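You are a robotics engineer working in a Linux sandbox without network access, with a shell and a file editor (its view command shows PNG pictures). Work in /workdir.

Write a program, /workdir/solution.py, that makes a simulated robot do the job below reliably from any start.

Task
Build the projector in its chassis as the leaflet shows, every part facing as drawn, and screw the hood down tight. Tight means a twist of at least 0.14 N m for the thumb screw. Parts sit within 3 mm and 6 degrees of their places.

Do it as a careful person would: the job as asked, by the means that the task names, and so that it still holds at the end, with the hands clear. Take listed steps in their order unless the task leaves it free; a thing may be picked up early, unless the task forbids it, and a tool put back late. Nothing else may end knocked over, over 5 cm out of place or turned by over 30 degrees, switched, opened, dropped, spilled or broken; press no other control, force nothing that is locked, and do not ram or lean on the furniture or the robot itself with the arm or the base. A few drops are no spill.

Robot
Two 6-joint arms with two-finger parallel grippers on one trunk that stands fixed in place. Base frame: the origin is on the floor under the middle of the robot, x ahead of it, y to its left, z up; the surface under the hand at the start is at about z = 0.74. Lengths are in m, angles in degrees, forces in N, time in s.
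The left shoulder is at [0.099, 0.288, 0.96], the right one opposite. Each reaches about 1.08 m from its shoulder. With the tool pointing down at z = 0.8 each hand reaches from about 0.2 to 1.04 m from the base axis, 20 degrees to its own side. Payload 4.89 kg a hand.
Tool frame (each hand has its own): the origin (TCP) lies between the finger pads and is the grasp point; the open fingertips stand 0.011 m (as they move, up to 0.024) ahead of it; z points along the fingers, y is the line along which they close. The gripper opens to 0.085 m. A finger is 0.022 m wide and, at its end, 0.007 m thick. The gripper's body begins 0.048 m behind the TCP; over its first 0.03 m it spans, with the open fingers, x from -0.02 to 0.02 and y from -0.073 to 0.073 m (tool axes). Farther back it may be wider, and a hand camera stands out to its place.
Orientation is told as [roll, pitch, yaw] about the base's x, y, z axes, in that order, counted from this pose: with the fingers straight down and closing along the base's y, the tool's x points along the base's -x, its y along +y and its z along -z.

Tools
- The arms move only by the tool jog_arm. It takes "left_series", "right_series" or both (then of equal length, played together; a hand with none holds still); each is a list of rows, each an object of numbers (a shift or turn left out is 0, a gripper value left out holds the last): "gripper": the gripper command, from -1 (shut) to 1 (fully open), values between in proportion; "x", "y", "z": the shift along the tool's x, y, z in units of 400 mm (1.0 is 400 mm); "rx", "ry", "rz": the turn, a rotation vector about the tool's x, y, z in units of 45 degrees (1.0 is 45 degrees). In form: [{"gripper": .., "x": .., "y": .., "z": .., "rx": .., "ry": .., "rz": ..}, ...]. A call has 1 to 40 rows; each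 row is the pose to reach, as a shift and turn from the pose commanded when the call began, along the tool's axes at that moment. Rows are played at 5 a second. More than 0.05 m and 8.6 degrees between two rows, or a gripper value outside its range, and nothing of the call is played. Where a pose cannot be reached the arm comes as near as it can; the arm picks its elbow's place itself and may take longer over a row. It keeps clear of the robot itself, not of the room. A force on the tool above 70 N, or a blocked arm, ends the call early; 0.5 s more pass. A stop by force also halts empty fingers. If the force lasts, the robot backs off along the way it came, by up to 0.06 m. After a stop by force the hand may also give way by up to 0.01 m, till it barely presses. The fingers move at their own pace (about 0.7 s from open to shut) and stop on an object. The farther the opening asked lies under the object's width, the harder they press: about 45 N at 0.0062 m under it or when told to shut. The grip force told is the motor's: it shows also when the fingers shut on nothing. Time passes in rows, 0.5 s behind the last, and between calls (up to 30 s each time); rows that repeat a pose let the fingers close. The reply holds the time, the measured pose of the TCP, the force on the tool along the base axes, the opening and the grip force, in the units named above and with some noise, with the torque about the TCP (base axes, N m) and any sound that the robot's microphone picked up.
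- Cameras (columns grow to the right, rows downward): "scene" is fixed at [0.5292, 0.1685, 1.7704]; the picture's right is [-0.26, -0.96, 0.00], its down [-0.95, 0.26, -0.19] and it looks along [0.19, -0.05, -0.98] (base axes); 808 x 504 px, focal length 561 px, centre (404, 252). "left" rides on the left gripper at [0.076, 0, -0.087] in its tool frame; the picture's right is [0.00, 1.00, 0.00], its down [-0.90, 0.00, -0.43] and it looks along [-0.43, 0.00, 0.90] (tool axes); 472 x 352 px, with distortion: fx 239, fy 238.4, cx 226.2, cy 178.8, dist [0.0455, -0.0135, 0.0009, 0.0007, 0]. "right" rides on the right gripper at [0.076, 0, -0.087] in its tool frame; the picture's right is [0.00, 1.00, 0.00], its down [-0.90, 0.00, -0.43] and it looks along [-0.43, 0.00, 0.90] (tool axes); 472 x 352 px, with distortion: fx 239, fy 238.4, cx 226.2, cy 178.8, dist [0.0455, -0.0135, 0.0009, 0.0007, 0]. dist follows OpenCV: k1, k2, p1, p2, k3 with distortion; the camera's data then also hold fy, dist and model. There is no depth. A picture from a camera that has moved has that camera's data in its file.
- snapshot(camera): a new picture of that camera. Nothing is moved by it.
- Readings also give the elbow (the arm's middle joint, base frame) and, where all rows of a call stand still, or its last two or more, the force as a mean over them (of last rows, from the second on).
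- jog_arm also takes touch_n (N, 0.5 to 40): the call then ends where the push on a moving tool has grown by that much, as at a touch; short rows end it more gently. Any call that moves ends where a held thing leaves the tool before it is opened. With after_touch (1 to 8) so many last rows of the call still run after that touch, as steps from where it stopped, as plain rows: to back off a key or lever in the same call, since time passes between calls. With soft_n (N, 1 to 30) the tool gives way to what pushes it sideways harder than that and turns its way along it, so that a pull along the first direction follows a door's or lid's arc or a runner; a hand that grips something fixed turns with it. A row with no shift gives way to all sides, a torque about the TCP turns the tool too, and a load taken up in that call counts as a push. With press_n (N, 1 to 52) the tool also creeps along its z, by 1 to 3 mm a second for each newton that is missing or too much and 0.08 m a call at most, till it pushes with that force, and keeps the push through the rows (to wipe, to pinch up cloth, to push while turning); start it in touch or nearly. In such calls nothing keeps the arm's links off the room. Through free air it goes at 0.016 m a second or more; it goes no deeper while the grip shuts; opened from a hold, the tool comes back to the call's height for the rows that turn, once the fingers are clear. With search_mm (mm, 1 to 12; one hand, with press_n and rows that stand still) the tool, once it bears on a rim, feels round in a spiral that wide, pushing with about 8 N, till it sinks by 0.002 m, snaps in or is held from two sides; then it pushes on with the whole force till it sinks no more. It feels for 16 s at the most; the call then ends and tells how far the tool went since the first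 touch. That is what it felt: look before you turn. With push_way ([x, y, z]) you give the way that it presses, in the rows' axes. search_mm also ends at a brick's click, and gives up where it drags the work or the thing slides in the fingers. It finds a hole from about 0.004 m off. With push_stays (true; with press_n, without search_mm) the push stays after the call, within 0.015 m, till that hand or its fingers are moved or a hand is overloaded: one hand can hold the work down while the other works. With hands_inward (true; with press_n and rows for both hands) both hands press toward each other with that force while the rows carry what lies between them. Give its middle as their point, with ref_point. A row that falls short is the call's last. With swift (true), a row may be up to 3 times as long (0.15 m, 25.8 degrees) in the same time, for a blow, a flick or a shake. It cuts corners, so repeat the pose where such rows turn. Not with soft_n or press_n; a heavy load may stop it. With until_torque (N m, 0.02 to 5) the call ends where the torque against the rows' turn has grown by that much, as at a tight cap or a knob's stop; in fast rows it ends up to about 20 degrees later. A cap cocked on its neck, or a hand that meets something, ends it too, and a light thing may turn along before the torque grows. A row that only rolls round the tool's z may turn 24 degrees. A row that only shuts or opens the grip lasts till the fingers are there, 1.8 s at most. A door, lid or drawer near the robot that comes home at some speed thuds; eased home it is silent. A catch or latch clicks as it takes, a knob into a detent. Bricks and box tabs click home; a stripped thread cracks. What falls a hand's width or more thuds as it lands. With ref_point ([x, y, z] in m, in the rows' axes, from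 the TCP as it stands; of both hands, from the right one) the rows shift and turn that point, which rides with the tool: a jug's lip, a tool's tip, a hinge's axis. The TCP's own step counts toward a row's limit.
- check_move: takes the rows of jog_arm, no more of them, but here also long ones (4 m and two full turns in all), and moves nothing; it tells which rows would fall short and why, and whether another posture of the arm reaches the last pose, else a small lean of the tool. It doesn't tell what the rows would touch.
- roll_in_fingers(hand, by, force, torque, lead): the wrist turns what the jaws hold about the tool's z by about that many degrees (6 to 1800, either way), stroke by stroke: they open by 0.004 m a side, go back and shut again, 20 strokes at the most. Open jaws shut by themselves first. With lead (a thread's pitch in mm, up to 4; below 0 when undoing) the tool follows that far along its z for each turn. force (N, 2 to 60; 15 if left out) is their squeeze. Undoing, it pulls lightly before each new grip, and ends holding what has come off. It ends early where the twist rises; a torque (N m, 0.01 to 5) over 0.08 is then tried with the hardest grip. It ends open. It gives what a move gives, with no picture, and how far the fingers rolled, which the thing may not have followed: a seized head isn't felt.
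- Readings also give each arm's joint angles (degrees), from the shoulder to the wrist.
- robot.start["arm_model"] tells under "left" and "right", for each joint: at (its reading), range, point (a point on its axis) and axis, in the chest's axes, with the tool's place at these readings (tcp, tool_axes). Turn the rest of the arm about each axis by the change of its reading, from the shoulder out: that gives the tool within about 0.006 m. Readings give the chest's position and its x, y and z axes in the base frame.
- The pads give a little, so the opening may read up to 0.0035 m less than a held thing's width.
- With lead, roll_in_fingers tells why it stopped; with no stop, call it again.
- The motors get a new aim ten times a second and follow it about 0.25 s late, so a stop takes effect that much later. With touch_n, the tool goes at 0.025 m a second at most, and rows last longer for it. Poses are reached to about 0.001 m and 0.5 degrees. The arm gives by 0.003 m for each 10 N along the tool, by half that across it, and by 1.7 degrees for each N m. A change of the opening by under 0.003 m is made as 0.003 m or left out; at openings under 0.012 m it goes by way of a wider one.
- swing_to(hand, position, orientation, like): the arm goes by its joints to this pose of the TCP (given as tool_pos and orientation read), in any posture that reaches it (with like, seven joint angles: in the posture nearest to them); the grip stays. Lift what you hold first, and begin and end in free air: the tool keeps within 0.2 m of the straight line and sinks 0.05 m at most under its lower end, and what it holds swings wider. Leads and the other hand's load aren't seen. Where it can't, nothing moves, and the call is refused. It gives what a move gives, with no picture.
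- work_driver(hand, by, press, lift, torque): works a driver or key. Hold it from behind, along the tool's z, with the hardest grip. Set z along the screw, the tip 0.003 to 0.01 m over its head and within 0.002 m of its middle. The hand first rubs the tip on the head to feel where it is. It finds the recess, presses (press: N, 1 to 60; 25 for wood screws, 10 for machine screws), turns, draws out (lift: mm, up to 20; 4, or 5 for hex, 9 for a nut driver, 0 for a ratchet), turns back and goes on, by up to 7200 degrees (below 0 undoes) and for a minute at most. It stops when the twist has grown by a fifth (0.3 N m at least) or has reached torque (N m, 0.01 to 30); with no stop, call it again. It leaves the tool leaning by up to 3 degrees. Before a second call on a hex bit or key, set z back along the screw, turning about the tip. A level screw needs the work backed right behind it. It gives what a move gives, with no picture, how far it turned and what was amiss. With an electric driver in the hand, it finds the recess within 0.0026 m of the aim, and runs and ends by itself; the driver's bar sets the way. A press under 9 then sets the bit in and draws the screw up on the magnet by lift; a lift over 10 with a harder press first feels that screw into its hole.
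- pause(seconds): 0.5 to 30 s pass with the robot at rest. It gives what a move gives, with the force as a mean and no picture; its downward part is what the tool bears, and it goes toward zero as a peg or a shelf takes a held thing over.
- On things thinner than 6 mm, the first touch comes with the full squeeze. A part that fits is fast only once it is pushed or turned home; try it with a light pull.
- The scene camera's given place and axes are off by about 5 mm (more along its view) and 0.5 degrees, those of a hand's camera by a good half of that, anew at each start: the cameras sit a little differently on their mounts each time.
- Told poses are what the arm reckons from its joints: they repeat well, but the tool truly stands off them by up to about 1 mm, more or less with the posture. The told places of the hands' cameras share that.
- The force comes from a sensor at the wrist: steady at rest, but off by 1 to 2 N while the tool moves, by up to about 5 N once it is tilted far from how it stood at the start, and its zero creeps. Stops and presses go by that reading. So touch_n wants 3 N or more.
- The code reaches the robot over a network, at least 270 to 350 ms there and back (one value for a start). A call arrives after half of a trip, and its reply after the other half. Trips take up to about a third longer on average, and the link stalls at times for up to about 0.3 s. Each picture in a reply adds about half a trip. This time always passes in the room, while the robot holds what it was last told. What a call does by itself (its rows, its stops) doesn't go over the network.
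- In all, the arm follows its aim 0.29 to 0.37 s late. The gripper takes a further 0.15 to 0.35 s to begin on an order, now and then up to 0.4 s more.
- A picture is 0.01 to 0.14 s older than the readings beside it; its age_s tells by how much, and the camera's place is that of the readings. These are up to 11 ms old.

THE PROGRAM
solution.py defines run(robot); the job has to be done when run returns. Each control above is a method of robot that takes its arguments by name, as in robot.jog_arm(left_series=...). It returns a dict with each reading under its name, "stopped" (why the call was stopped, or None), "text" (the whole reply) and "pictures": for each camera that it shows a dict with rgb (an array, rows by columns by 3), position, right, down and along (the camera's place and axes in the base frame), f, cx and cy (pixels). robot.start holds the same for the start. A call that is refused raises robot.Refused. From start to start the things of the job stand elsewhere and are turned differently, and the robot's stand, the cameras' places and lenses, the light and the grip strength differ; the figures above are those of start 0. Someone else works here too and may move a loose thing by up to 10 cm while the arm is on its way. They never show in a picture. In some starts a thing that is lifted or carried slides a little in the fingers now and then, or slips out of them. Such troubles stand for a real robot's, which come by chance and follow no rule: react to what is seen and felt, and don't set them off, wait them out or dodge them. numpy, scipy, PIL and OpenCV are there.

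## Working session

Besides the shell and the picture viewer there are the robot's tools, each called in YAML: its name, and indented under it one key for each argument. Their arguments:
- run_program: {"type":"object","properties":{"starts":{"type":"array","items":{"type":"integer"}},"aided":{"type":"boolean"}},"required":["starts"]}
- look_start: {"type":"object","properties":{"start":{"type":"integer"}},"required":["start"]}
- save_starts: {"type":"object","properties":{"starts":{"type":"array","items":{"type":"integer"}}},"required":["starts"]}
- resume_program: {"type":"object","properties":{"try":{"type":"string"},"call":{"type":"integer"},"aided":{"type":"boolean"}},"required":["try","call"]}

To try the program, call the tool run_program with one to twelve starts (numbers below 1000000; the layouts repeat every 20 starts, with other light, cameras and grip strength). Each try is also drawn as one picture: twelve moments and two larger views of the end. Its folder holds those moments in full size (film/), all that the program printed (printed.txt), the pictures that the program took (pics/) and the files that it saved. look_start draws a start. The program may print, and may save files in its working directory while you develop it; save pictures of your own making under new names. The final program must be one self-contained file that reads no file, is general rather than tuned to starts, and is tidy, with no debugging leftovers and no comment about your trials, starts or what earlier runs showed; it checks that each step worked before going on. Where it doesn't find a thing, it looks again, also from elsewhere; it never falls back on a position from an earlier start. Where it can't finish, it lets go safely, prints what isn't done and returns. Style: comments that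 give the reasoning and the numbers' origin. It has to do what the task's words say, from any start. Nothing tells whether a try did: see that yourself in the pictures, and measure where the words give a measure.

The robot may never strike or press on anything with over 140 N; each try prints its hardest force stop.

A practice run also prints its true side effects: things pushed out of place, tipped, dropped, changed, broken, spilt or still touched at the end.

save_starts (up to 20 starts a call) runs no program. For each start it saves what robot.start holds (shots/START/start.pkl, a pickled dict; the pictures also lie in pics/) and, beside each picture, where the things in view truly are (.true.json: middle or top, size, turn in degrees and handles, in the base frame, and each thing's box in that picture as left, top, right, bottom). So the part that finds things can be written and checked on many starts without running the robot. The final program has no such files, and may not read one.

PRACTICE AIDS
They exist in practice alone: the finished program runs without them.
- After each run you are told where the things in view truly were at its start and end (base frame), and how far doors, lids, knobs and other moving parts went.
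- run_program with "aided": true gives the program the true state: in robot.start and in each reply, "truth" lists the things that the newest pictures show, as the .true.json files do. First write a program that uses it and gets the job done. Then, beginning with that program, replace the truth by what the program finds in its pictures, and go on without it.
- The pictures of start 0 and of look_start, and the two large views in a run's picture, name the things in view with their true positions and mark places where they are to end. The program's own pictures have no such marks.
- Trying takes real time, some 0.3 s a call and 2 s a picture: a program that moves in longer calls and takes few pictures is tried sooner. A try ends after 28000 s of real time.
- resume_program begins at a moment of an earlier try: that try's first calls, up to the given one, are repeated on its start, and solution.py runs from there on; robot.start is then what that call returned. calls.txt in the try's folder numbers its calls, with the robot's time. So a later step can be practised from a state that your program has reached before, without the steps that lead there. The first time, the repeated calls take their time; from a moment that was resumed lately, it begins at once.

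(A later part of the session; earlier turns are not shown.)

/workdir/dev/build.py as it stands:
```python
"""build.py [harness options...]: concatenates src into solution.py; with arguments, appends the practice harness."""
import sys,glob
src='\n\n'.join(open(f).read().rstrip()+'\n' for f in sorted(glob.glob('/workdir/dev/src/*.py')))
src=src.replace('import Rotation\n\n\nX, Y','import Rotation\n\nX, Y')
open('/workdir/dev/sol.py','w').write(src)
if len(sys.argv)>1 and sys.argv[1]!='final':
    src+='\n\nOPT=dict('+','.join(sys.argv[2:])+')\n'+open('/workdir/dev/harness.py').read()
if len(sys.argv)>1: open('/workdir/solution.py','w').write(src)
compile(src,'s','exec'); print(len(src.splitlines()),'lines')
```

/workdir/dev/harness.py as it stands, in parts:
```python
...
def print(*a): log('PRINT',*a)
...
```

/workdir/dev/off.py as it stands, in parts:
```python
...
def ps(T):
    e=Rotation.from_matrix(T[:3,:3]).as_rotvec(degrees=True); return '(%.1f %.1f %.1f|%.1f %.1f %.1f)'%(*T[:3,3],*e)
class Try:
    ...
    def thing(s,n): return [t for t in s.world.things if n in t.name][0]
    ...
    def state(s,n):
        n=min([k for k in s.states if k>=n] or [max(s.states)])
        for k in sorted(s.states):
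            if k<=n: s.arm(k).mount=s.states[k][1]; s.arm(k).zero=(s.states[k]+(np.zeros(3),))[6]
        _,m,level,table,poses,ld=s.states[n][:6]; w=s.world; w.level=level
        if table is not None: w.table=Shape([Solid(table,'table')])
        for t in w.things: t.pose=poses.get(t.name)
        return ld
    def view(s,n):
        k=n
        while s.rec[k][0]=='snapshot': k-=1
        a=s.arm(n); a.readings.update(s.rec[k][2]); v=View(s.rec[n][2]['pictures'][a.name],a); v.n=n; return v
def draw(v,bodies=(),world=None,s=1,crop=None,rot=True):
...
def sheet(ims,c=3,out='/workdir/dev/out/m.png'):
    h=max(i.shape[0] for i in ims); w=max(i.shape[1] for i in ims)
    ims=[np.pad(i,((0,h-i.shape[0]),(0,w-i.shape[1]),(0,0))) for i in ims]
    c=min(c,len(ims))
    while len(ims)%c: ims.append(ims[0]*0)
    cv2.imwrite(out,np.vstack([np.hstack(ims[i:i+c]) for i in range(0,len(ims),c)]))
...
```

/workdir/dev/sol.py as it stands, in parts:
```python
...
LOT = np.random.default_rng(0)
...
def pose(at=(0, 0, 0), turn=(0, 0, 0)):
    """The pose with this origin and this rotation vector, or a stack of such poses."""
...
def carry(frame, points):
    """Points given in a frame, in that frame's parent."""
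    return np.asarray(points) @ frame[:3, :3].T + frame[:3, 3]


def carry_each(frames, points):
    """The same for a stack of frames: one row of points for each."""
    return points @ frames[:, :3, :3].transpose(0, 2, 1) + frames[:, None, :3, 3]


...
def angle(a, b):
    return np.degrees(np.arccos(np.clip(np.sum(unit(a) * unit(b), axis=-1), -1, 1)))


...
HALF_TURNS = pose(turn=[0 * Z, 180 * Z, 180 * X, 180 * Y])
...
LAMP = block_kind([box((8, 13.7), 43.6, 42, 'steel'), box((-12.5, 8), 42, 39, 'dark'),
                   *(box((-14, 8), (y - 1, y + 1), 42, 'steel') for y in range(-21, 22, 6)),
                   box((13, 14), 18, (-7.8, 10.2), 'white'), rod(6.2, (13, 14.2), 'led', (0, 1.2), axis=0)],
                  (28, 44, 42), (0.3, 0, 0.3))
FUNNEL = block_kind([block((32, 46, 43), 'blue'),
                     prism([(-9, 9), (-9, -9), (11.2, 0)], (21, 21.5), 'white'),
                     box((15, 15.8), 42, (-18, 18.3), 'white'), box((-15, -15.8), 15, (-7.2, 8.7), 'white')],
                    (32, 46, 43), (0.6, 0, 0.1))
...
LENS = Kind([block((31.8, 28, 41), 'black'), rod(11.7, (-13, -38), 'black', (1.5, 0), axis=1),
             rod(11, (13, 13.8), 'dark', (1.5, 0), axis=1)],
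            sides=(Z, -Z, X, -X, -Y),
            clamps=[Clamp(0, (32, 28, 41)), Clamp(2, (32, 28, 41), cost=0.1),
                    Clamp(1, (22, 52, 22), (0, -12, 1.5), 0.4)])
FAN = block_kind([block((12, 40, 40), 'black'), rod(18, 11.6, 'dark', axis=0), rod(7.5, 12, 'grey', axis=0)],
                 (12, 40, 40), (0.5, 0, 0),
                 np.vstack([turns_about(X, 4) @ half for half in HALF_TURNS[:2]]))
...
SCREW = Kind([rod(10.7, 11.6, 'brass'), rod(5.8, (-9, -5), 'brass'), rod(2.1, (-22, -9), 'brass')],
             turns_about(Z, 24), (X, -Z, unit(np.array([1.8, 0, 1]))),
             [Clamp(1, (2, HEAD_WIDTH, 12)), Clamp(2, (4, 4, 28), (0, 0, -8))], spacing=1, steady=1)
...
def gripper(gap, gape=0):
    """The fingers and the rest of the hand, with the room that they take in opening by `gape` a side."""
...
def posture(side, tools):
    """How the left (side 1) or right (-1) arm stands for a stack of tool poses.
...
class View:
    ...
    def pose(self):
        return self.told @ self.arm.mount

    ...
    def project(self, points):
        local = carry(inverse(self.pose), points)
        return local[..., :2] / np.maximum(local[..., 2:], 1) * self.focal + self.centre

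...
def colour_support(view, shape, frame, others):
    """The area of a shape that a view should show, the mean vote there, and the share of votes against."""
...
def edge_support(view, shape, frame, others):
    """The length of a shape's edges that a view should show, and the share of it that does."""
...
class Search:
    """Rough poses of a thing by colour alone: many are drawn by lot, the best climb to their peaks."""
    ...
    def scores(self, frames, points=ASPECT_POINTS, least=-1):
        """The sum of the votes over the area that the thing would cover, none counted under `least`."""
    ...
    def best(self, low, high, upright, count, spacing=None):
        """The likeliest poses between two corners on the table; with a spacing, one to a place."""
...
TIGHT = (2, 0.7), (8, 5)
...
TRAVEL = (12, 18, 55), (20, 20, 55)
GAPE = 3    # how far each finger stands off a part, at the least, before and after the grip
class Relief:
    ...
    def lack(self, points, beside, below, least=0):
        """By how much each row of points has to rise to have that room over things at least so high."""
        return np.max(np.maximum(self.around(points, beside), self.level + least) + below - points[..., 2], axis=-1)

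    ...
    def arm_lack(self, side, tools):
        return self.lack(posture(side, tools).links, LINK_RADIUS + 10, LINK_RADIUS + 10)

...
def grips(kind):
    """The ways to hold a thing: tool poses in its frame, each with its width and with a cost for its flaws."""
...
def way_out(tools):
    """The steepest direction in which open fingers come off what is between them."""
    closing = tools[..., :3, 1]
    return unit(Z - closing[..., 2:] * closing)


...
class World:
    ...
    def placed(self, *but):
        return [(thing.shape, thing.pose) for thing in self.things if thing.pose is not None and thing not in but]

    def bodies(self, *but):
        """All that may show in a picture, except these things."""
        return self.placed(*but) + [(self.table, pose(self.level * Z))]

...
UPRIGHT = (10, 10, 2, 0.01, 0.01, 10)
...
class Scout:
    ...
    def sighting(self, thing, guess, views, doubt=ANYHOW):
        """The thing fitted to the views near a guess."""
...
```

run_program:
  starts: [1,3,5,7,12,15,16,17]
  aided: true

```text
start 1: the program ran to its end; ended at 1275 s after 407 calls; force stops 0; side effects: none; picture: runs/015_start1/film.png
truly, at the start (base frame, m): finned lamp block middle [0.941, 0.302, 0.761], turned -82.0 degrees; blue light funnel middle [0.659, -0.035, 0.761], turned 151.0 degrees; fresnel lens middle [0.84, 0.295, 0.767], turned -90.0 degrees; picture panel middle [0.84, 0.255, 0.767], turned -90.0 degrees; fresnel lens middle [0.84, 0.175, 0.767], turned -90.0 degrees; fold mirror middle [0.84, 0.215, 0.767], turned -90.0 degrees; lens unit middle [0.717, 0.124, 0.76], turned 142.0 degrees; cooling fan middle [0.763, 0.231, 0.76], turned -116.0 degrees; driver board middle [0.84, 0.135, 0.765], turned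 -90.0 degrees; projector hood middle [0.775, -0.332, 0.774], turned 17.0 degrees; thumb screw middle [0.578, -0.03, 0.751], turned -42.0 degrees; thumb screw middle [0.622, -0.242, 0.751], turned 137.0 degrees; projector chassis middle [0.78, -0.03, 0.772], turned -90.0 degrees
truly, at the end (base frame, m): finned lamp block middle [0.808, 0.045, 0.771], turned -90.0 degrees; blue light funnel middle [0.808, 0.008, 0.771], turned -90.0 degrees; fresnel lens middle [0.808, -0.025, 0.772], turned -90.0 degrees; picture panel middle [0.808, -0.046, 0.772], turned 90.0 degrees; fresnel lens middle [0.808, -0.067, 0.772], turned 90.0 degrees; fold mirror middle [0.808, -0.099, 0.772], turned -45.0 degrees; lens unit middle [0.729, -0.099, 0.77], turned -90.0 degrees; cooling fan middle [0.746, 0.025, 0.77], turned 90.0 degrees; driver board middle [0.734, -0.033, 0.77], turned 0.0 degrees; projector hood middle [0.78, -0.031, 0.784], turned -90.0 degrees; thumb screw middle [0.728, 0.054, 0.802], turned -154.0 degrees; thumb screw middle [0.832, -0.116, 0.802], turned -154.0 degrees

start 3: the program ran to its end; ended at 1777 s after 636 calls; force stops 0; side effects: none; picture: runs/015_start3/film.png
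truly, at the start (base frame, m): finned lamp block middle [0.579, 0.3, 0.761], turned -98.0 degrees; blue light funnel middle [0.673, 0.496, 0.761], turned 88.0 degrees; fresnel lens middle [0.74, 0.395, 0.767], turned -90.0 degrees; picture panel middle [0.74, 0.355, 0.767], turned -90.0 degrees; fresnel lens middle [0.74, 0.275, 0.767], turned -90.0 degrees; fold mirror middle [0.74, 0.315, 0.767], turned -90.0 degrees; lens unit middle [0.831, 0.381, 0.76], turned 26.0 degrees; cooling fan middle [0.618, 0.391, 0.76], turned 42.0 degrees; driver board middle [0.74, 0.235, 0.765], turned -90.0 degrees; projector hood middle [0.57, -0.166, 0.774], turned 171.0 degrees; thumb screw middle [0.552, 0.118, 0.751], turned 112.0 degrees; thumb screw middle [0.459, 0.008, 0.751], turned 58.0 degrees; projector chassis middle [0.68, 0.07, 0.772], turned -90.0 degrees; projector leaflet middle [0.95, 0.016, 0.873], turned -96.0 degrees
truly, at the end (base frame, m): lens unit middle [0.628, 0.002, 0.77], turned -90.0 degrees; projector hood middle [0.68, 0.07, 0.784], turned -90.0 degrees; thumb screw middle [0.732, -0.015, 0.802], turned -165.0 degrees; thumb screw middle [0.628, 0.155, 0.802], turned 144.0 degrees

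start 5: the program ran to its end; ended at 1091 s after 468 calls; force stops 0; side effects: none; picture: runs/015_start5/film.png
truly, at the start (base frame, m): finned lamp block middle [0.635, 0.174, 0.761], turned -126.0 degrees; blue light funnel middle [0.905, 0.319, 0.761], turned -36.0 degrees; fresnel lens middle [0.79, 0.345, 0.767], turned -90.0 degrees; picture panel middle [0.79, 0.305, 0.767], turned -90.0 degrees; fresnel lens middle [0.79, 0.225, 0.767], turned -90.0 degrees; fold mirror middle [0.79, 0.265, 0.767], turned -90.0 degrees; lens unit middle [0.522, -0.034, 0.76], turned -110.0 degrees; cooling fan middle [0.531, 0.079, 0.76], turned 1.0 degrees; driver board middle [0.79, 0.185, 0.765], turned -90.0 degrees; projector hood middle [0.69, -0.331, 0.774], turned -174.0 degrees; thumb screw middle [0.618, 0.062, 0.751], turned -89.0 degrees; thumb screw middle [0.659, 0.271, 0.751], turned 15.0 degrees; projector chassis middle [0.73, 0.02, 0.772], turned -90.0 degrees
truly, at the end (base frame, m): lens unit middle [0.679, -0.049, 0.77], turned -90.0 degrees; projector hood middle [0.731, 0.019, 0.784], turned -90.0 degrees; thumb screw middle [0.618, 0.062, 0.751], turned -89.0 degrees; thumb screw middle [0.782, -0.066, 0.807], turned -170.0 degrees

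start 7: the program ran to its end; ended at 1356 s after 443 calls; force stops 0; side effects: none; picture: runs/015_start7/film.png
truly, at the start (base frame, m): finned lamp block middle [0.6, 0.187, 0.761], turned -173.0 degrees; blue light funnel middle [0.829, 0.383, 0.761], turned 103.0 degrees; fresnel lens middle [0.79, 0.295, 0.767], turned -90.0 degrees; picture panel middle [0.79, 0.255, 0.767], turned -90.0 degrees; fresnel lens middle [0.79, 0.175, 0.767], turned -90.0 degrees; fold mirror middle [0.79, 0.215, 0.767], turned -90.0 degrees; lens unit middle [0.55, 0.05, 0.76], turned -48.0 degrees; cooling fan middle [0.63, -0.057, 0.76], turned -31.0 degrees; driver board middle [0.79, 0.135, 0.765], turned -90.0 degrees; projector hood middle [0.788, -0.327, 0.774], turned -75.0 degrees; thumb screw middle [0.666, -0.199, 0.751], turned -92.0 degrees; thumb screw middle [0.532, -0.248, 0.751], turned -87.0 degrees; projector chassis middle [0.73, -0.03, 0.772], turned -90.0 degrees
truly, at the end (base frame, m): finned lamp block middle [0.758, 0.046, 0.771], turned -90.0 degrees; blue light funnel middle [0.758, 0.009, 0.771], turned -90.0 degrees; fresnel lens middle [0.758, -0.024, 0.772], turned 90.0 degrees; picture panel middle [0.758, -0.045, 0.772], turned -90.0 degrees; fresnel lens middle [0.758, -0.066, 0.772], turned -90.0 degrees; fold mirror middle [0.758, -0.098, 0.772], turned -45.0 degrees; lens unit middle [0.678, -0.098, 0.77], turned -90.0 degrees; cooling fan middle [0.696, 0.026, 0.77], turned -90.0 degrees; driver board middle [0.684, -0.032, 0.77], turned 0.0 degrees; projector hood middle [0.73, -0.029, 0.784], turned -90.0 degrees; thumb screw middle [0.782, -0.115, 0.802], turned -172.0 degrees; thumb screw middle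 [0.678, 0.055, 0.802], turned -152.0 degrees

start 12: the program ran to its end; ended at 294 s after 134 calls; force stops 0; side effects: none; picture: runs/015_start12/film.png
truly, at the start (base frame, m): finned lamp block middle [0.704, 0.131, 0.761], turned 100.0 degrees; blue light funnel middle [0.747, 0.223, 0.761], turned -11.0 degrees; fresnel lens middle [0.89, 0.295, 0.767], turned -90.0 degrees; picture panel middle [0.89, 0.255, 0.767], turned -90.0 degrees; fresnel lens middle [0.89, 0.175, 0.767], turned -90.0 degrees; fold mirror middle [0.89, 0.215, 0.767], turned -90.0 degrees; lens unit middle [0.788, -0.173, 0.76], turned 113.0 degrees; cooling fan middle [0.674, 0.239, 0.76], turned 37.0 degrees; driver board middle [0.89, 0.135, 0.765], turned -90.0 degrees; projector hood middle [0.849, -0.359, 0.774], turned -85.0 degrees; thumb screw middle [0.727, -0.234, 0.751], turned -172.0 degrees; thumb screw middle [0.931, -0.102, 0.751], turned 51.0 degrees; projector chassis middle [0.83, -0.03, 0.772], turned -90.0 degrees
truly, at the end (base frame, m): finned lamp block middle [0.704, 0.131, 0.761], turned 100.0 degrees; blue light funnel middle [0.747, 0.223, 0.761], turned -11.0 degrees; fresnel lens middle [0.89, 0.295, 0.767], turned -90.0 degrees; picture panel middle [0.89, 0.255, 0.767], turned -90.0 degrees; fresnel lens middle [0.89, 0.175, 0.767], turned -90.0 degrees; fold mirror middle [0.89, 0.215, 0.767], turned -90.0 degrees; lens unit middle [0.788, -0.173, 0.76], turned 113.0 degrees; cooling fan middle [0.674, 0.239, 0.76], turned 37.0 degrees; driver board middle [0.89, 0.135, 0.765], turned -90.0 degrees; projector hood middle [0.849, -0.359, 0.774], turned -85.0 degrees; thumb screw middle [0.727, -0.234, 0.751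], turned -172.0 degrees; thumb screw middle [0.931, -0.102, 0.751], turned 51.0 degrees

start 15: the program ran to its end; ended at 1698 s after 599 calls; force stops 0; side effects: none; picture: runs/015_start15/film.png
truly, at the start (base frame, m): finned lamp block middle [0.554, 0.29, 0.761], turned 166.0 degrees; blue light funnel middle [0.531, 0.002, 0.761], turned -101.0 degrees; fresnel lens middle [0.74, 0.295, 0.767], turned -90.0 degrees; picture panel middle [0.74, 0.255, 0.767], turned -90.0 degrees; fresnel lens middle [0.74, 0.175, 0.767], turned -90.0 degrees; fold mirror middle [0.74, 0.215, 0.767], turned -90.0 degrees; lens unit middle [0.833, 0.323, 0.76], turned 134.0 degrees; cooling fan middle [0.642, -0.179, 0.76], turned -125.0 degrees; driver board middle [0.74, 0.135, 0.765], turned -90.0 degrees; projector hood middle [0.7, -0.318, 0.774], turned -94.0 degrees; thumb screw middle [0.476, -0.21, 0.751], turned 161.0 degrees; thumb screw middle [0.502, -0.266, 0.751], turned 93.0 degrees; projector chassis middle [0.68, -0.03, 0.772], turned -90.0 degrees; projector leaflet middle [0.944, -0.104, 0.873], turned -73.0 degrees
truly, at the end (base frame, m): finned lamp block middle [0.708, 0.046, 0.771], turned -90.0 degrees; blue light funnel middle [0.708, 0.009, 0.771], turned -90.0 degrees; fresnel lens middle [0.707, -0.066, 0.772], turned -90.0 degrees; picture panel middle [0.707, -0.045, 0.772], turned 90.0 degrees; fresnel lens middle [0.708, -0.024, 0.772], turned -90.0 degrees; lens unit middle [0.628, -0.098, 0.77], turned -90.0 degrees; driver board middle [0.633, -0.032, 0.77], turned 0.0 degrees; projector hood middle [0.679, -0.03, 0.784], turned -90.0 degrees; thumb screw middle [0.732, -0.115, 0.802], turned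 -151.0 degrees; thumb screw middle [0.628, 0.055, 0.802], turned -25.0 degrees

start 16: the program ran to its end; ended at 1436 s after 486 calls; force stops 0; side effects: none; picture: runs/015_start16/film.png
truly, at the start (base frame, m): finned lamp block middle [0.518, 0.404, 0.761], turned -29.0 degrees; blue light funnel middle [0.641, 0.484, 0.761], turned 139.0 degrees; fresnel lens middle [0.69, 0.345, 0.767], turned -90.0 degrees; picture panel middle [0.69, 0.305, 0.767], turned -90.0 degrees; fresnel lens middle [0.69, 0.225, 0.767], turned -90.0 degrees; fold mirror middle [0.69, 0.265, 0.767], turned -90.0 degrees; lens unit middle [0.544, 0.285, 0.76], turned -155.0 degrees; cooling fan middle [0.579, 0.387, 0.76], turned 99.0 degrees; driver board middle [0.69, 0.185, 0.765], turned -90.0 degrees; projector hood middle [0.575, -0.295, 0.774], turned -37.0 degrees; thumb screw middle [0.473, 0.0, 0.751], turned 52.0 degrees; thumb screw middle [0.542, -0.124, 0.751], turned -89.0 degrees; projector chassis middle [0.63, 0.02, 0.772], turned -90.0 degrees; projector leaflet middle [0.883, -0.046, 0.873], turned -103.0 degrees
truly, at the end (base frame, m): lens unit middle [0.578, -0.048, 0.77], turned -90.0 degrees; projector hood middle [0.63, 0.02, 0.784], turned -90.0 degrees; thumb screw middle [0.578, 0.105, 0.802], turned 127.0 degrees; thumb screw middle [0.682, -0.065, 0.802], turned -145.0 degrees

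start 17: the program ran to its end; ended at 1682 s after 591 calls; force stops 0; side effects: none; picture: runs/015_start17/film.png
truly, at the start (base frame, m): finned lamp block middle [0.661, 0.147, 0.761], turned -28.0 degrees; blue light funnel middle [0.722, 0.303, 0.761], turned 113.0 degrees; fresnel lens middle [0.84, 0.395, 0.767], turned -90.0 degrees; picture panel middle [0.84, 0.355, 0.767], turned -90.0 degrees; fresnel lens middle [0.84, 0.275, 0.767], turned -90.0 degrees; fold mirror middle [0.84, 0.315, 0.767], turned -90.0 degrees; lens unit middle [0.747, 0.461, 0.76], turned -36.0 degrees; cooling fan middle [0.591, 0.094, 0.76], turned -17.0 degrees; driver board middle [0.84, 0.235, 0.765], turned -90.0 degrees; projector hood middle [0.78, -0.231, 0.774], turned 100.0 degrees; thumb screw middle [0.91, 0.01, 0.751], turned -45.0 degrees; thumb screw middle [0.586, -0.096, 0.751], turned -79.0 degrees; projector chassis middle [0.78, 0.07, 0.772], turned -90.0 degrees
truly, at the end (base frame, m): lens unit middle [0.728, 0.002, 0.77], turned -90.0 degrees; projector hood middle [0.779, 0.07, 0.784], turned -90.0 degrees; thumb screw middle [0.832, -0.015, 0.802], turned 174.0 degrees; thumb screw middle [0.728, 0.155, 0.802], turned -153.0 degrees
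```

```bash
cd /workdir; N=14 W=170 dev/brief 015
```

```text
== 1
407 PRINT The projector is built and its hood is screwed down tight.
407 END pics 107
== 12
57 Setback move aside second thumb screw: no grip reaches second thumb screw.
61 Setback move aside second thumb screw: no grip reaches second thumb screw.
65 Setback move aside second thumb screw: no grip reaches second thumb screw.
69 Setback move aside second thumb screw: no grip reaches second thumb screw.
73 Setback move aside second thumb screw: no grip reaches second thumb screw.
77 Setback move aside second thumb screw: no grip reaches second thumb screw.
81 Setback move aside second thumb screw: no grip reaches second thumb screw.
85 Setback move aside second thumb screw: no grip reaches second thumb screw.
89 Setback move aside second thumb screw: no grip reaches second thumb screw.
93 Setback move aside second thumb screw: no grip reaches second thumb screw.
97 Setback move aside second thumb screw: no grip reaches second thumb screw.
101 Setback move aside second thumb screw: no grip reaches second thumb screw.
105 Setback move aside second thumb screw: no grip reaches second thumb screw.
109 Setback move aside second thumb screw: no grip reaches second thumb screw.
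== 15
52 seen lamp 10 r (831.6 319.6 759.6|0 0 135.3) s966 v0.53 e0.36 w0.23 FLIP UNSURE ERR(277.5 29.7 -1.4 yaw -31)
54 ALARM lamp [1254.67, -.58, .61] ERR(277.5 29.7 -1.4 yaw -31)
56 study FAILED lamp (831.6 319.6 759.6|0 0 135.3) ERR(277.5 29.7 -1.4 yaw -31)
66 seen lamp 2 l (951.3 103.2 828.4|-29.7 -18.7 172.2) s297 v0.33 e0.35 w0.22 RIVAL FLIP UNSURE ERR(397.2 -186.8 67.4 yaw 7 tilt 23/0)
68 seen lamp 3 l (957.2 102.1 824.9|12.5 -3.8 17.4) s-2 v0.23 e0.32 w0.16 RIVAL FLIP UNSURE ERR(403.3 -187.8 63.9 yaw -149 tilt 13/0)
70 seen lamp 4 l (963.5 99.4 743.9|-116.4 -23.5 -125.1) s1441 v0.20 e0.74 w0.13 RIVAL UNSURE ERR(409.5 -190.6 -17 yaw -32 tilt 87/0)
70 Setback fit lamp: no camera gets near lamp.
74 study FAILED lamp (831.6 319.6 759.6|0 0 135.3) ERR(277.5 29.7 -1.4 yaw -31)
84 study FAILED lamp (726.1 171.3 773.9|14.4 -29.4 -62) ERR(172.2 -118.8 12.9 yaw 127 tilt 31/0)
88 study FAILED lamp (781.9 156 815|29.2 142.6 29.6) ERR(227.8 -133.9 53.9 yaw -16 tilt 141/0)
224 FORCED DROP picture panel row 6 of 16
225 Setback fit picture panel: picture panel has slipped out of fingers.
435 FORCED DROP hood row 8 of 16
436 Setback fit hood: hood has slipped out of fingers.
== 16
87 FORCED DROP funnel row 10 of 22
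88 Setback fit funnel: funnel has slipped out of fingers.
486 PRINT The projector is built and its hood is screwed down tight.
486 END pics 133
== 17
86 FORCED DROP funnel row 8 of 22
87 Setback fit funnel: funnel has slipped out of fingers.
198 FORCED DROP picture panel row 15 of 22
199 Setback fit picture panel: picture panel has slipped out of fingers.
202 ALARM board [641.21, -.16, .38] ERR(-.3 -3.6 .9 yaw -0 tilt 0/8)
240 FORCED DROP picture panel row 4 of 7
241 Setback fit picture panel: picture panel has slipped out of fingers.
456 ALARM first thumb screw [165.5, -.15, .42] ERR(.3 1.4 0 yaw 139 tilt 90/90)
591 PRINT The projector is built and its hood is screwed down tight.
591 END pics 171
== 3
52 seen lamp 10 r (937.6 -361.2 759.4|0 0 -163.5) s1911 v0.42 e0.45 w0.35 UNSURE ERR(358.5 -661.2 -1.6 yaw -66)
57 seen lamp 2 r (948 -376.4 761.2|-73.1 -64 -62.9) s984 v0.82 e0.38 w0.19 RIVAL FLIP UNSURE ERR(369 -676.4 .3 yaw 103 tilt 91/0)
59 seen lamp 3 r (948.7 -366.7 768.4|60.4 -69.4 80.2) s590 v0.54 e0.39 w0.07 UNSURE ERR(369.7 -666.7 7.5 yaw -121 tilt 83/0)
61 seen lamp 4 r (946.3 -373 764.2|-61.6 -66.4 -59.6) s1030 v0.61 e0.30 w0.04 RIVAL UNSURE ERR(367.4 -673.1 3.3 yaw 68 tilt 85/0)
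63 seen lamp 5 r (945.2 -377.9 758.7|-59.2 90.7 80.9) s479 v0.57 e0.23 w0.03 RIVAL FLIP UNSURE ERR(366.2 -677.9 -2.4 yaw -70 tilt 96/0)
63 study FAILED lamp (937.6 -361.2 759.4|0 0 -163.5) ERR(358.5 -661.2 -1.6 yaw -66)
73 Setback fit lamp: no camera gets near lamp.
77 seen lamp 2 r (950.2 -373 759.9|-75.6 82.5 63.5) s538 v0.84 e0.27 w0.26 RIVAL FLIP UNSURE ERR(371.2 -673 -1.2 yaw -8 tilt 103/0)
79 seen lamp 3 r (948 -372.3 759.5|67.3 80 -77.4) s618 v0.69 e0.22 w0.13 RIVAL UNSURE ERR(369 -672.3 -1.6 yaw -100 tilt 94/0)
81 seen lamp 4 r (948.6 -371.8 758.9|70.2 84.2 -75.2) s748 v0.69 e0.17 w0.09 RIVAL UNSURE ERR(369.6 -671.8 -2.2 yaw -117 tilt 98/0)
83 seen lamp 5 r (948.3 -371.4 757.6|-55 70.1 79.5) s1129 v0.73 e0.09 w0.04 RIVAL FLIP UNSURE ERR(369.3 -671.4 -3.5 yaw -127 tilt 80/0)
83 study FAILED lamp (937.6 -361.2 759.4|0 0 -163.5) ERR(358.5 -661.2 -1.6 yaw -66)
93 seen lamp 2 r (943.8 -378.9 764.9|-66.7 75.7 77.6) s535 v0.43 e0.44 w0.34 RIVAL FLIP UNSURE ERR(364.8 -678.9 3.8 yaw -77 tilt 90/0)
95 seen lamp 3 r (949.1 -370.3 759.7|69.3 -54.7 62.4) s553 v0.66 e0.14 w0.10 RIVAL UNSURE ERR(370.1 -670.3 -1.2 yaw 126 tilt 83/0)
== 5
53 seen second thumb screw 10 r (1111 -477.4 752|-115.8 -21.5 -115.8) s310 v0.34 e0.52 w0.51 UNSURE ERR(485.4 -542.3 1 yaw -94 tilt 90/90)
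79 ALARM funnel [1959.31, -.6, .69] ERR(-47.5 -34.6 2.8 yaw 6)
91 Setback fit funnel: funnel has slipped out of fingers.
257 FORCED DROP board row 1 of 15
258 Setback fit board: board has slipped out of fingers.
387 Setback fit hood: hood has slipped out of fingers.
467 Setback fit second thumb screw: no camera gets near second thumb screw.
467 Setback fit second thumb screw: no camera gets near second thumb screw.
467 Setback fit second thumb screw: no camera gets near second thumb screw.
467 Setback fit second thumb screw: no camera gets near second thumb screw.
467 Setback fit second thumb screw: no camera gets near second thumb screw.
467 Setback fit second thumb screw: no camera gets near second thumb screw.
467 Setback fit second thumb screw: no camera gets near second thumb screw.
467 Setback fit second thumb screw: no camera gets near second thumb screw.
== 7
198 seated False mirror (.4 -.3 .1|.3 180 0)
443 PRINT The projector is built and its hood is screwed down tight.
443 END pics 116
```

```bash
cd /workdir; W=170 dev/lg 015:7 178 222; for s in 15 3 5; do echo; W=150 dev/lg 015:$s 0 53 | grep -E "seen|calib"; done
```

```text
178 seen mirror 2 l (789.5 214.2 768.4|0 0 -90) s2304 v0.57 e0.91 w0.88 ERR(-.5 -.8 1.4 yaw -0)
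178 plan mirror left width 5 final lean 15->15 tip [ . -3.1 11.6]
181 refit mirror (.2 0 .1|0 0 0) ERR(-.4 -.8 1.5 yaw -0)
187 hold (0 .4 0|-.1 0 .1) ERR(-.2 -.5 1.5 yaw -0 tilt 0/1)
187 refit chassis (0 -.2 .2|0 0 0) ERR(0 -1 1.8 yaw -0)
191 reply jog_arm ["stopped in row 18 (left hand): touch"]
191 let go mirror in seat (.4 -.5 -.3|-.1 -.1 -.2) F [-.3 1. 1.4] gape 3 ERR(-.1 -.7 1.6 yaw -0)
198 seen mirror 2 l (757.8 -99.6 773.7|69.2 166.2 0) s1809 v0.28 e0.93 w0.91 FLIP ERR(-.2 -.6 1.7 yaw 180 tilt 180/0)
198 refit chassis (-.4 -.1 -.2|0 0 .1) ERR(-.4 -.1 1.6 yaw 0)
198 seated False mirror (.4 -.3 .1|.3 180 0)
198 plan mirror left width 5 STOP (560 165 767.3|69.3 -69.3 -69.3) lean 30->60 tip [ . 4. -6.9]
201 refit mirror (.1 .1 .1|0 0 0) ERR(-.2 -.5 1.7 yaw 180 tilt 180/0)
208 hold (0 -.1 0|0 0 0) ERR(1.5 -.9 -.1 yaw 180 tilt 90/90)
212 let go mirror in seat (-326.3 47.2 -7.9|84.9 -35.5 -35.2) F [-.4 . 4.5] gape 8 ERR(2.3 0 -.3 yaw 180 tilt 90/90)
219 seen mirror 2 l (558 164.4 767.9|69.4 69.2 69.2) s3897 v0.61 e0.97 w0.96 FLIP ERR(0 -.6 1.9 yaw -0 tilt 90/90)
219 plan mirror left width 5 final lean 45->45 tip [. . .]
222 refit mirror (-.6 -.3 -.1|0 0 -.2) ERR(-.7 -.9 1.9 yaw -0 tilt 90/90)

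24 seen leaflet 10 r (944.8 -101.5 742.9|0 0 -73.7) s435260 v0.92 e0.66 w0.12 UNSURE ERR(.8 2.5 1.9 yaw -1)
24 seen hood 10 r (699.9 -317 767.3|0 0 -93.7) s142332 v0.98 e0.82 w0.40 FLIP UNSURE ERR(-.1 1 2.2 yaw 0)
24 seen jig 10 r (680.2 -28.7 741.8|0 0 -90) s193603 v0.84 e0.58 w0.37 UNSURE 
24 seen bin 10 r (1004.3 -467.6 749.9|0 0 .3) s51145 v0.85 e0.63 w0.59 FLIP UNSURE 
34 calibrated right mount (-1.5 -.5 2.2|.1 .1 -.2) jig (679.6 -30.1 739.9|0 0 -90) chassis (679.6 -30.2 740.2|0 0 -90) ERR(-.4 -.2 .2 yaw -0)
46 calibrated left mount (-2.3 3.9 3.7|-.2 .1 -.1) jig (680.9 -30 741|0 0 -89.9) chassis (681 -29.9 741.2|0 0 -89.9) ERR(1 .1 1.2 yaw 0)
46 seen rack 10 r (740.5 215 741.4|0 0 -89.9) s55110 v0.78 e0.78 w0.73 
52 seen stand 10 r (545.9 -130.1 741.9|0 0 89.9) s12843 v0.84 e0.97 w0.94 
52 seen lamp 10 r (831.6 319.6 759.6|0 0 135.3) s966 v0.53 e0.36 w0.23 FLIP UNSURE ERR(277.5 29.7 -1.4 yaw -31)
52 seen funnel 10 r (531.2 1.8 762.7|0 0 -100.4) s6735 v0.65 e0.88 w0.81 ERR(.2 -.2 1.8 yaw 1)
52 seen lens unit 10 r (824.6 314.4 761.6|0 0 134.4) s10550 v0.64 e0.89 w0.81 ERR(.3 -.1 1.6 yaw 0)
52 seen fan 10 r (643 -178.6 761.7|0 0 -125.7) s10191 v0.84 e0.92 w0.85 ERR(1 .4 1.7 yaw -1)
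52 seen first thumb screw 10 r (484.9 -212.3 752.4|117.2 -19.2 117.2) s2469 v0.57 e0.89 w0.86 ERR(1.2 .3 1.4 yaw -0 tilt 90/90)
52 seen second thumb screw 10 r (503.3 -273.8 751.7|72.1 -67.4 72.1) s1576 v0.53 e0.93 w0.89 ERR(.8 .3 .7 yaw 13 tilt 90/90)

24 seen leaflet 10 r (951.5 12.3 741.2|0 0 -97.1) s444252 v0.94 e0.59 w0.30 UNSURE ERR(1.5 -3.7 .2 yaw -1)
24 seen hood 10 r (567.7 -168.3 762.1|0 0 171.6) s115891 v0.98 e0.78 w0.58 ERR(-2.3 -2.3 -3 yaw 1)
24 seen jig 10 r (684.9 67.4 737.2|0 0 -90.2) s186512 v0.84 e0.53 w0.38 UNSURE 
24 seen bin 10 r (998.5 -375.7 744.1|0 0 -1.9) s50886 v0.81 e0.49 w0.34 FLIP UNSURE 
34 calibrated right mount (1 1.9 -2.6|-.2 .1 -.1) jig (680.6 69.6 739.4|0 0 -90) chassis (680.7 69.5 739.7|0 0 -90) ERR(.7 -.5 -.3 yaw -0)
46 calibrated left mount (1.8 -1.8 -.4|.4 .2 -.4) jig (680.2 70.7 739.2|0 0 -90) chassis (680.2 70.7 739.5|0 0 -90) ERR(.2 .7 -.4 yaw 0)
46 seen rack 10 r (740.1 315.9 739.4|0 0 90) s53480 v0.81 e0.80 w0.74 
52 seen stand 10 r (545 -29.3 739.9|0 0 -89.9) s11701 v0.80 e0.98 w0.98 
52 seen lamp 10 r (937.6 -361.2 759.4|0 0 -163.5) s1911 v0.42 e0.45 w0.35 UNSURE ERR(358.5 -661.2 -1.6 yaw -66)
52 seen funnel 10 r (672.4 497.1 761.6|0 0 87.8) s10765 v0.81 e0.93 w0.90 ERR(-.6 1.1 .7 yaw -0)
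52 seen lens unit 10 r (826.1 393.1 759.9|0 0 25.5) s13540 v0.81 e0.96 w0.90 ERR(.3 1.1 -.1 yaw -0)
52 seen fan 10 r (617.4 391.7 760|0 0 -138.7) s5171 v0.71 e0.95 w0.87 ERR(-.6 .7 0 yaw 179)
52 seen first thumb screw 10 r (555.2 111.2 749.9|85 -57.6 85) s2512 v0.52 e0.93 w0.93 ERR(.2 .7 -1.1 yaw 178 tilt 90/90)
52 seen second thumb screw 10 r (454.5 1.9 749.9|45.9 -81.3 45.9) s1634 v0.52 e0.93 w0.91 ERR(-.3 .9 -1.1 yaw 177 tilt 90/90)

24 seen leaflet 10 r (968.6 -18.6 748.6|0 0 -93.6) s433157 v0.93 e0.75 w0.24 UNSURE ERR(-.4 2.4 7.6 yaw 0)
24 seen hood 10 r (690.5 -328.6 767.9|0 0 -174.1) s127723 v0.96 e0.89 w0.74 FLIP ERR(.5 2.4 2.8 yaw -0)
24 seen jig 10 r (729.1 20 746.2|0 0 90.2) s213208 v0.84 e0.60 w0.35 UNSURE 
24 seen bin 10 r (1057.8 -414.3 749.6|0 0 .7) s42669 v0.81 e0.61 w0.53 FLIP UNSURE 
35 calibrated right mount (-2 -2.1 2.4|-.1 -.2 .2) jig (730.5 19.5 739.4|0 0 90) chassis (730.5 19.5 739.7|0 0 -90) ERR(.5 -.5 -.2 yaw -0)
47 calibrated left mount (2.1 1.7 -1|.2 -.1 .4) jig (730.5 18.5 741.3|0 0 90) chassis (730.6 18.5 741.9|0 0 -90) ERR(.5 -1.5 1.9 yaw -0)
47 seen rack 10 r (790.6 263.4 742.6|0 0 -90.1) s52814 v0.79 e0.83 w0.78 
53 seen stand 10 r (595.8 -81.6 741.9|0 0 89.9) s12406 v0.82 e0.98 w0.97 
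53 seen lamp 10 r (635.6 172.1 762.8|0 0 -126.3) s20950 v0.64 e0.89 w0.86 ERR(.5 -2 1.8 yaw -0)
53 seen funnel 10 r (905.5 318.4 763.7|0 0 -35.2) s19188 v0.86 e0.91 w0.83 ERR(.5 -.6 2.8 yaw 1)
53 seen lens unit 10 r (534.1 -40 762.1|0 0 -109.8) s8391 v0.87 e0.96 w0.91 ERR(.7 -1.9 2.1 yaw 0)
53 seen fan 10 r (532.2 77.4 761.5|0 0 -179.4) s5708 v0.81 e0.93 w0.90 ERR(1.2 -1.6 1.5 yaw 180)
53 seen first thumb screw 10 r (651.4 267.7 752.6|12 -89.4 12) s3929 v0.44 e0.94 w0.92 ERR(.2 -1.1 1.6 yaw -179 tilt 90/90)
53 seen second thumb screw 10 r (1111 -477.4 752|-115.8 -21.5 -115.8) s310 v0.34 e0.52 w0.51 UNSURE ERR(485.4 -542.3 1 yaw -94 tilt 90/90)
```

```bash
cd /workdir/dev; python off.py 015:3 4,6,12,15,17,19 - 60 plain
```

```text
Traceback (most recent call last):
  File "/workdir/dev/off.py", line 55, in <module>
    n=max(k for k in t.states if k<=n)
ValueError: max() iterable argument is empty
```

View /workdir/dev/out/m.png

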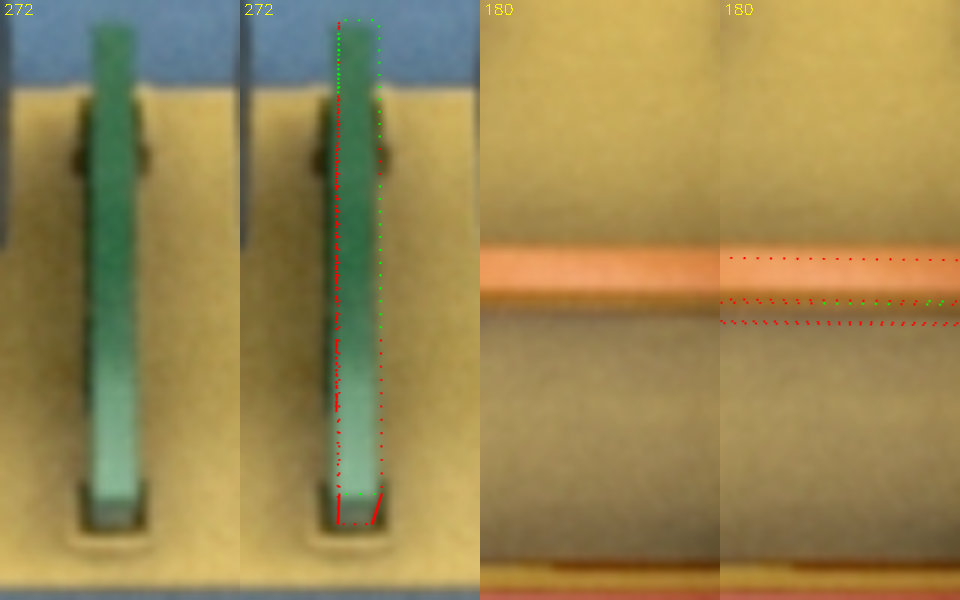

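```bash
cd /workdir/dev; cat > sv.py <<'EOF'
from off import *
t=Try(sys.argv[1]); ns=sorted(t.states)[:10]; t.state(56)
sheet([cv2.resize(draw(t.view(n)),None,fx=.66,fy=.66,interpolation=cv2.INTER_AREA) for n in ns],5)
EOF
python sv.py 015:3
```

```text
(no output)
```

View /workdir/dev/out/m.png

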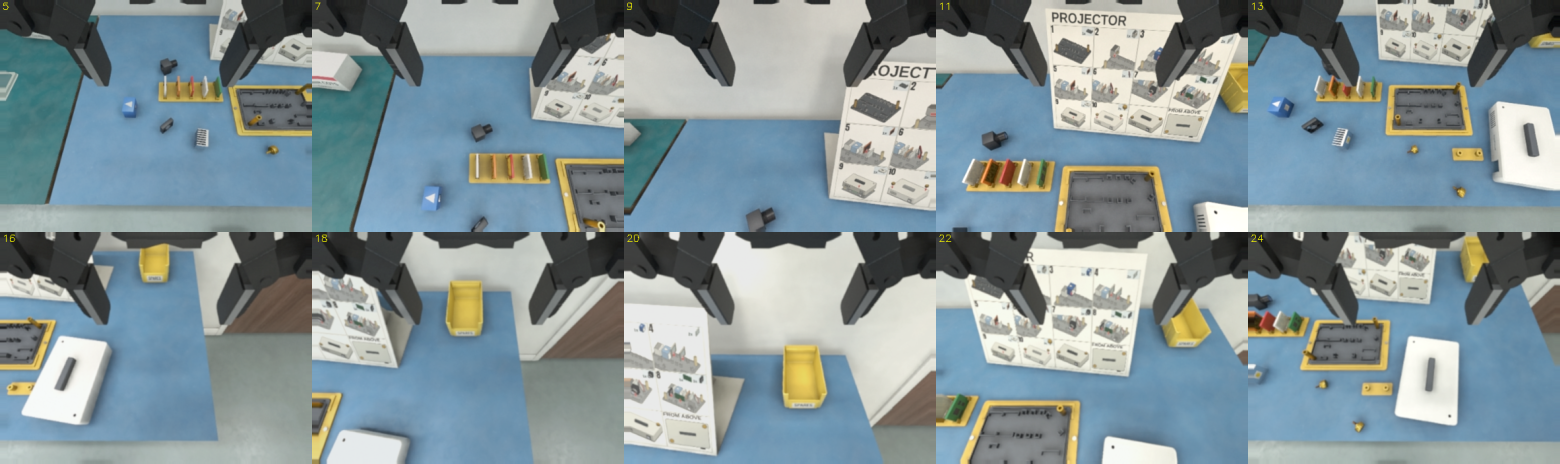

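```bash
cd /workdir/dev; cat > s1.py <<'EOF'
from off import *
import time
for run,name,true in (('015:3','lamp',pose((579,300,761),-98*Z)),('015:15','lamp',pose((554,290,762),166*Z)),('015:5','second thumb',None)):
    t=Try(run); ns=sorted(t.states)[:10]; t.state(54); w=t.world; views=[t.view(n) for n in ns]; th=t.thing(name)
    if name=='lamp':
        for x in w.loose:
            if x.kind in (LAMP,FUNNEL,LENS,FAN,SCREW): x.pose=None
    S=Search(th.kind,views,w.bodies(th),w.level); c=w.table.corners[:,:2]
    if true is None: true=S.best(np.array([600,40.]),np.array([640,80.]),True,1)[0]
    print(run,'true',ps(true),S.scores(true[None]),S.scores(true[None],16,-.15),'table',c.min(0),c.max(0))
    near=S.draw(true[:2,3]+LOT.normal(0,4,(200,2)),True); print('  near true, stage1:',np.percentile(S.scores(near,16,-.15),[10,50,90,100]))
    places=LOT.uniform(c.min(0),c.max(0),(20000,2)); F=S.draw(places,True); sc=S.scores(F,16,-.15); o=np.argsort(-sc)
    print('  stage1 top',[(F[i,:2,3].round().tolist(),round(sc[i])) for i in o[[0,10,30,100,300]]], 'rank of true',np.flatnonzero(np.linalg.norm(F[o,:2,3]-true[:2,3],axis=1)<15)[:3])
    for k in range(2):
        t0=time.time(); g=S.best(c.min(0),c.max(0),True,4,th.shape.radius); print('  ',[(x[:2,3].round().tolist(),round(S.scores(x[None])[0])) for x in g],'%.1fs'%(time.time()-t0))
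    s=t.scout.sighting(th,true,views,UPRIGHT); print('  sighting',s.score,s.votes,s.share,s.worst)
EOF
python s1.py
```

```text
015:3 true (579.0 300.0 761.0|-0.0 -0.0 -98.0) [2890.66] [2704.51] table [ 424.92 -533.21] [1125.69  678.99]
  near true, stage1: [1480.43 1956.06 2290.04 2714.25]
  stage1 top [([834.0, 389.0], 5839), ([838.0, 391.0], 4471), ([846.0, 375.0], 3290), ([580.0, 293.0], 1748), ([861.0, -5.0], 974)] rank of true [51 55 58]
   [([829.0, 384.0], 6068), ([579.0, 301.0], 2888), ([936.0, -370.0], 2597)] 1.5s
   [([829.0, 385.0], 6033), ([935.0, -366.0], 2685)] 1.4s
  sighting 8891.752244769057 0.593943276949619 0.9200287958407023 0.9003429650907846
015:15 true (554.0 290.0 762.0|0.0 0.0 166.0) [2877.91] [2374.59] table [ 429.09 -628.26] [1112.81  574.45]
  near true, stage1: [1685.1  2060.93 2458.3  2928.39]
  stage1 top [([836.0, 317.0], 6757), ([826.0, 330.0], 4868), ([633.0, -183.0], 3732), ([809.0, 318.0], 2237), ([537.0, 278.0], 964)] rank of true [ 90  94 102]
   [([832.0, 321.0], 5971), ([638.0, -182.0], 3160), ([940.0, -471.0], 2047)] 1.3s
   [([831.0, 319.0], 5798), ([638.0, -182.0], 3105)] 1.3s
  sighting 6961.823543495134 0.6548709789311985 0.8368235980971889 0.844997133293475
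015:5 true (617.3 71.0 752.0|-61.1 -74.1 -61.1) [512.23] [710.34] table [ 483.63 -581.06] [1166.1   615.91]
  near true, stage1: [153.87 385.56 560.9  658.02]
  stage1 top [([621.0, 65.0], 511), ([781.0, 180.0], 329), ([795.0, 312.0], 247), ([772.0, 304.0], 163), ([654.0, 81.0], 72)] rank of true [0 3 7]
   [([618.0, 70.0], 491), ([786.0, -86.0], 356), ([798.0, 179.0], 320), ([791.0, 272.0], 281)] 1.5s
   [([617.0, 71.0], 509), ([785.0, -87.0], 356), ([800.0, 180.0], 322), ([785.0, 275.0], 279)] 1.5s
  sighting 1883.780532410045 0.44163724995114867 0.8595146789008247 0.7754738891705849
```

```bash
cd /workdir/dev; cat > m1.py <<'EOF'
from off import *
t=Try('015:7'); ims=[]
t.state(201); th=t.thing('mirror'); others=t.world.bodies(th)
for n in (196,198):
    v=t.view(n)
    for T in (th.pose,th.pose@HALF_TURNS[3]): print(n,np.round(colour_support(v,th.shape,T,others),2),np.round(edge_support(v,th.shape,T,others),2))
    c=v.project(th.pose[:3,3]).astype(int)
    ims+= [draw(v,b,t.world,3,(*(c-55),*(c+55))) for b in ([],)]
sheet(ims,4)
EOF
python m1.py
```

```text
196 [917.96   0.12   0.31] [263.78   0.91]
196 [509.38   0.72   0.  ] [243.13   0.94]
198 [256.17   0.86   0.  ] [165.7    0.97]
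198 [256.17   0.86   0.  ] [165.71   0.97]
```

View /workdir/dev/out/m.png

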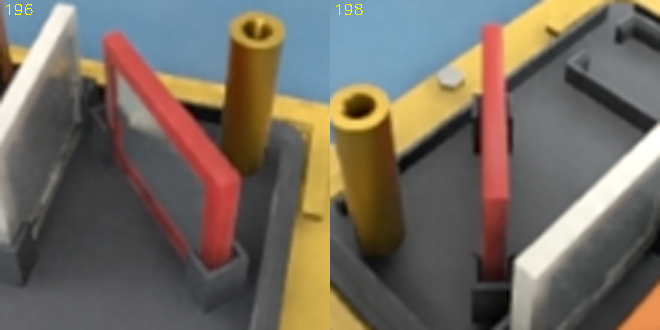

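```bash
cd /workdir/dev; W=150 ./lg 015:12 52 58; cat > g1.py <<'EOF'
from off import *
t=Try('015:12'); t.state(59); w=t.world; th=t.thing('second thumb'); print(ps(th.pose),'leaflet',ps(w.leaflet.pose),'level',w.level)
ims=[draw(t.view(n),w.placed(),w) for n in sorted(t.states) if 54<n<58]; sheet(ims)
relief=w.relief(th); ch=grips(SCREW); tools=th.pose@ch.poses
lean,slant=angle(tools[:,:3,2],-Z),angle(way_out(tools),Z); ok=(lean<62)&(slant<40); print(len(tools),ok.sum())
rise=max(40,relief.lack(carry(th.pose,SCREW.shape.skin),*TRAVEL[0])); print('rise',rise)
rows=[]
for i in np.flatnonzero(ok):
    T=tools[i:i+1]; h=gripper(ch.widths[i],GAPE); lo,hi=posture(-1,T),posture(-1,pose(rise*Z)@T)
    f=relief.lack(carry_each(T,h.fingers.skin),*TIGHT[0])[0]; b=relief.lack(carry_each(T,h.body.skin),*TIGHT[1])[0]
    rows.append((ch.widths[i],lean[i],slant[i],max(lo.stretch[0],hi.stretch[0])-809,abs(lo.roll[0])-165,relief.arm_lack(-1,T)[0],f,b))
rows=np.array(rows); print('width lean slant stretch roll arm fingers body'); print(rows[np.argsort(rows[:,3:].max(1))][:14])
EOF
python g1.py
```

```text
52 seen stand 10 r (694.4 -130.5 740.7|0 0 -90) s25301 v0.83 e0.98 w0.95 
52 seen lamp 10 r (703.8 130.7 761|0 0 100.5) s24571 v0.68 e0.86 w0.78 ERR(-.2 -.2 0 yaw 0)
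52 seen funnel 10 r (746.6 222.7 761.5|0 0 -11.4) s19458 v0.86 e0.89 w0.84 ERR(-.4 -.3 .7 yaw -0)
52 seen lens unit 10 r (776.1 -177.8 760.5|0 0 113.8) s14527 v0.89 e0.94 w0.91 ERR(-.9 .1 .5 yaw 1)
52 seen fan 10 r (673.3 238.6 760.5|0 0 36.3) s12257 v0.80 e0.96 w0.88 ERR(-.7 -.4 .5 yaw -1)
52 seen first thumb screw 10 r (734.3 -233.9 750.8|-122.9 -9.1 -122.9) s4253 v0.54 e0.90 w0.85 ERR(-.7 -1.1 -.2 yaw 16 tilt 90/90)
52 seen second thumb screw 10 r (925 -108.7 750.5|40.5 -83.2 40.5) s3200 v0.63 e0.88 w0.77 ERR(-1 -.3 -.5 yaw 179 tilt 90/90)
52 stock level 740.1 table [[583, -628], [1266, -629], [1269, 578], [585, 579]]
57 seen second thumb screw 2 r (925.6 -108.7 751|40.4 -83.3 40.4) s1341 v0.72 e0.91 w0.90 ERR(-.4 -.4 0 yaw 179 tilt 90/90)
57 Setback move aside second thumb screw: no grip reaches second thumb screw.
(925.6 -108.7 751.0|40.4 -83.3 40.4) leaflet (1075.6 23.9 741.0|-0.0 -0.0 -87.9) level 740.1226715594887
1872 300
rise 72.67224789392162
width lean slant stretch roll arm fingers body
[[  22.     41.41   30.    -31.86 -120.66  -22.99    6.09    2.78]
 [  22.     41.41   30.    -31.86  -29.34  -22.99    6.09    2.78]
 [  22.     41.41   30.    -31.86 -120.77  -21.49    7.59    4.28]
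 [  22.     41.41   30.    -31.86  -29.23  -21.49    7.59    4.28]
 [  22.     41.41   30.    -31.86  -29.11  -19.99    9.09    5.78]
 [  22.     41.41   30.    -31.86 -120.89  -19.99    9.09    5.78]
 [  22.     33.23   30.      6.91  -12.93  -63.29    9.77    4.98]
 [  22.     33.23   30.      6.91 -137.07  -63.29    9.77    4.98]
 [  22.     15.     15.    -25.68  -22.94  -53.95    6.36   10.63]
 [  22.     15.     15.    -25.68 -127.06  -53.95    6.36   10.63]
 [  22.     33.23   30.      6.64 -136.99  -61.62   11.45    6.65]
 [  22.     33.23   30.      6.64  -13.01  -61.62   11.45    6.65]
 [  22.     15.     15.    -25.69 -127.03  -52.02    8.29   12.58]
 [  22.     15.     15.    -25.69  -22.97  -52.02    8.29   12.58]]
```

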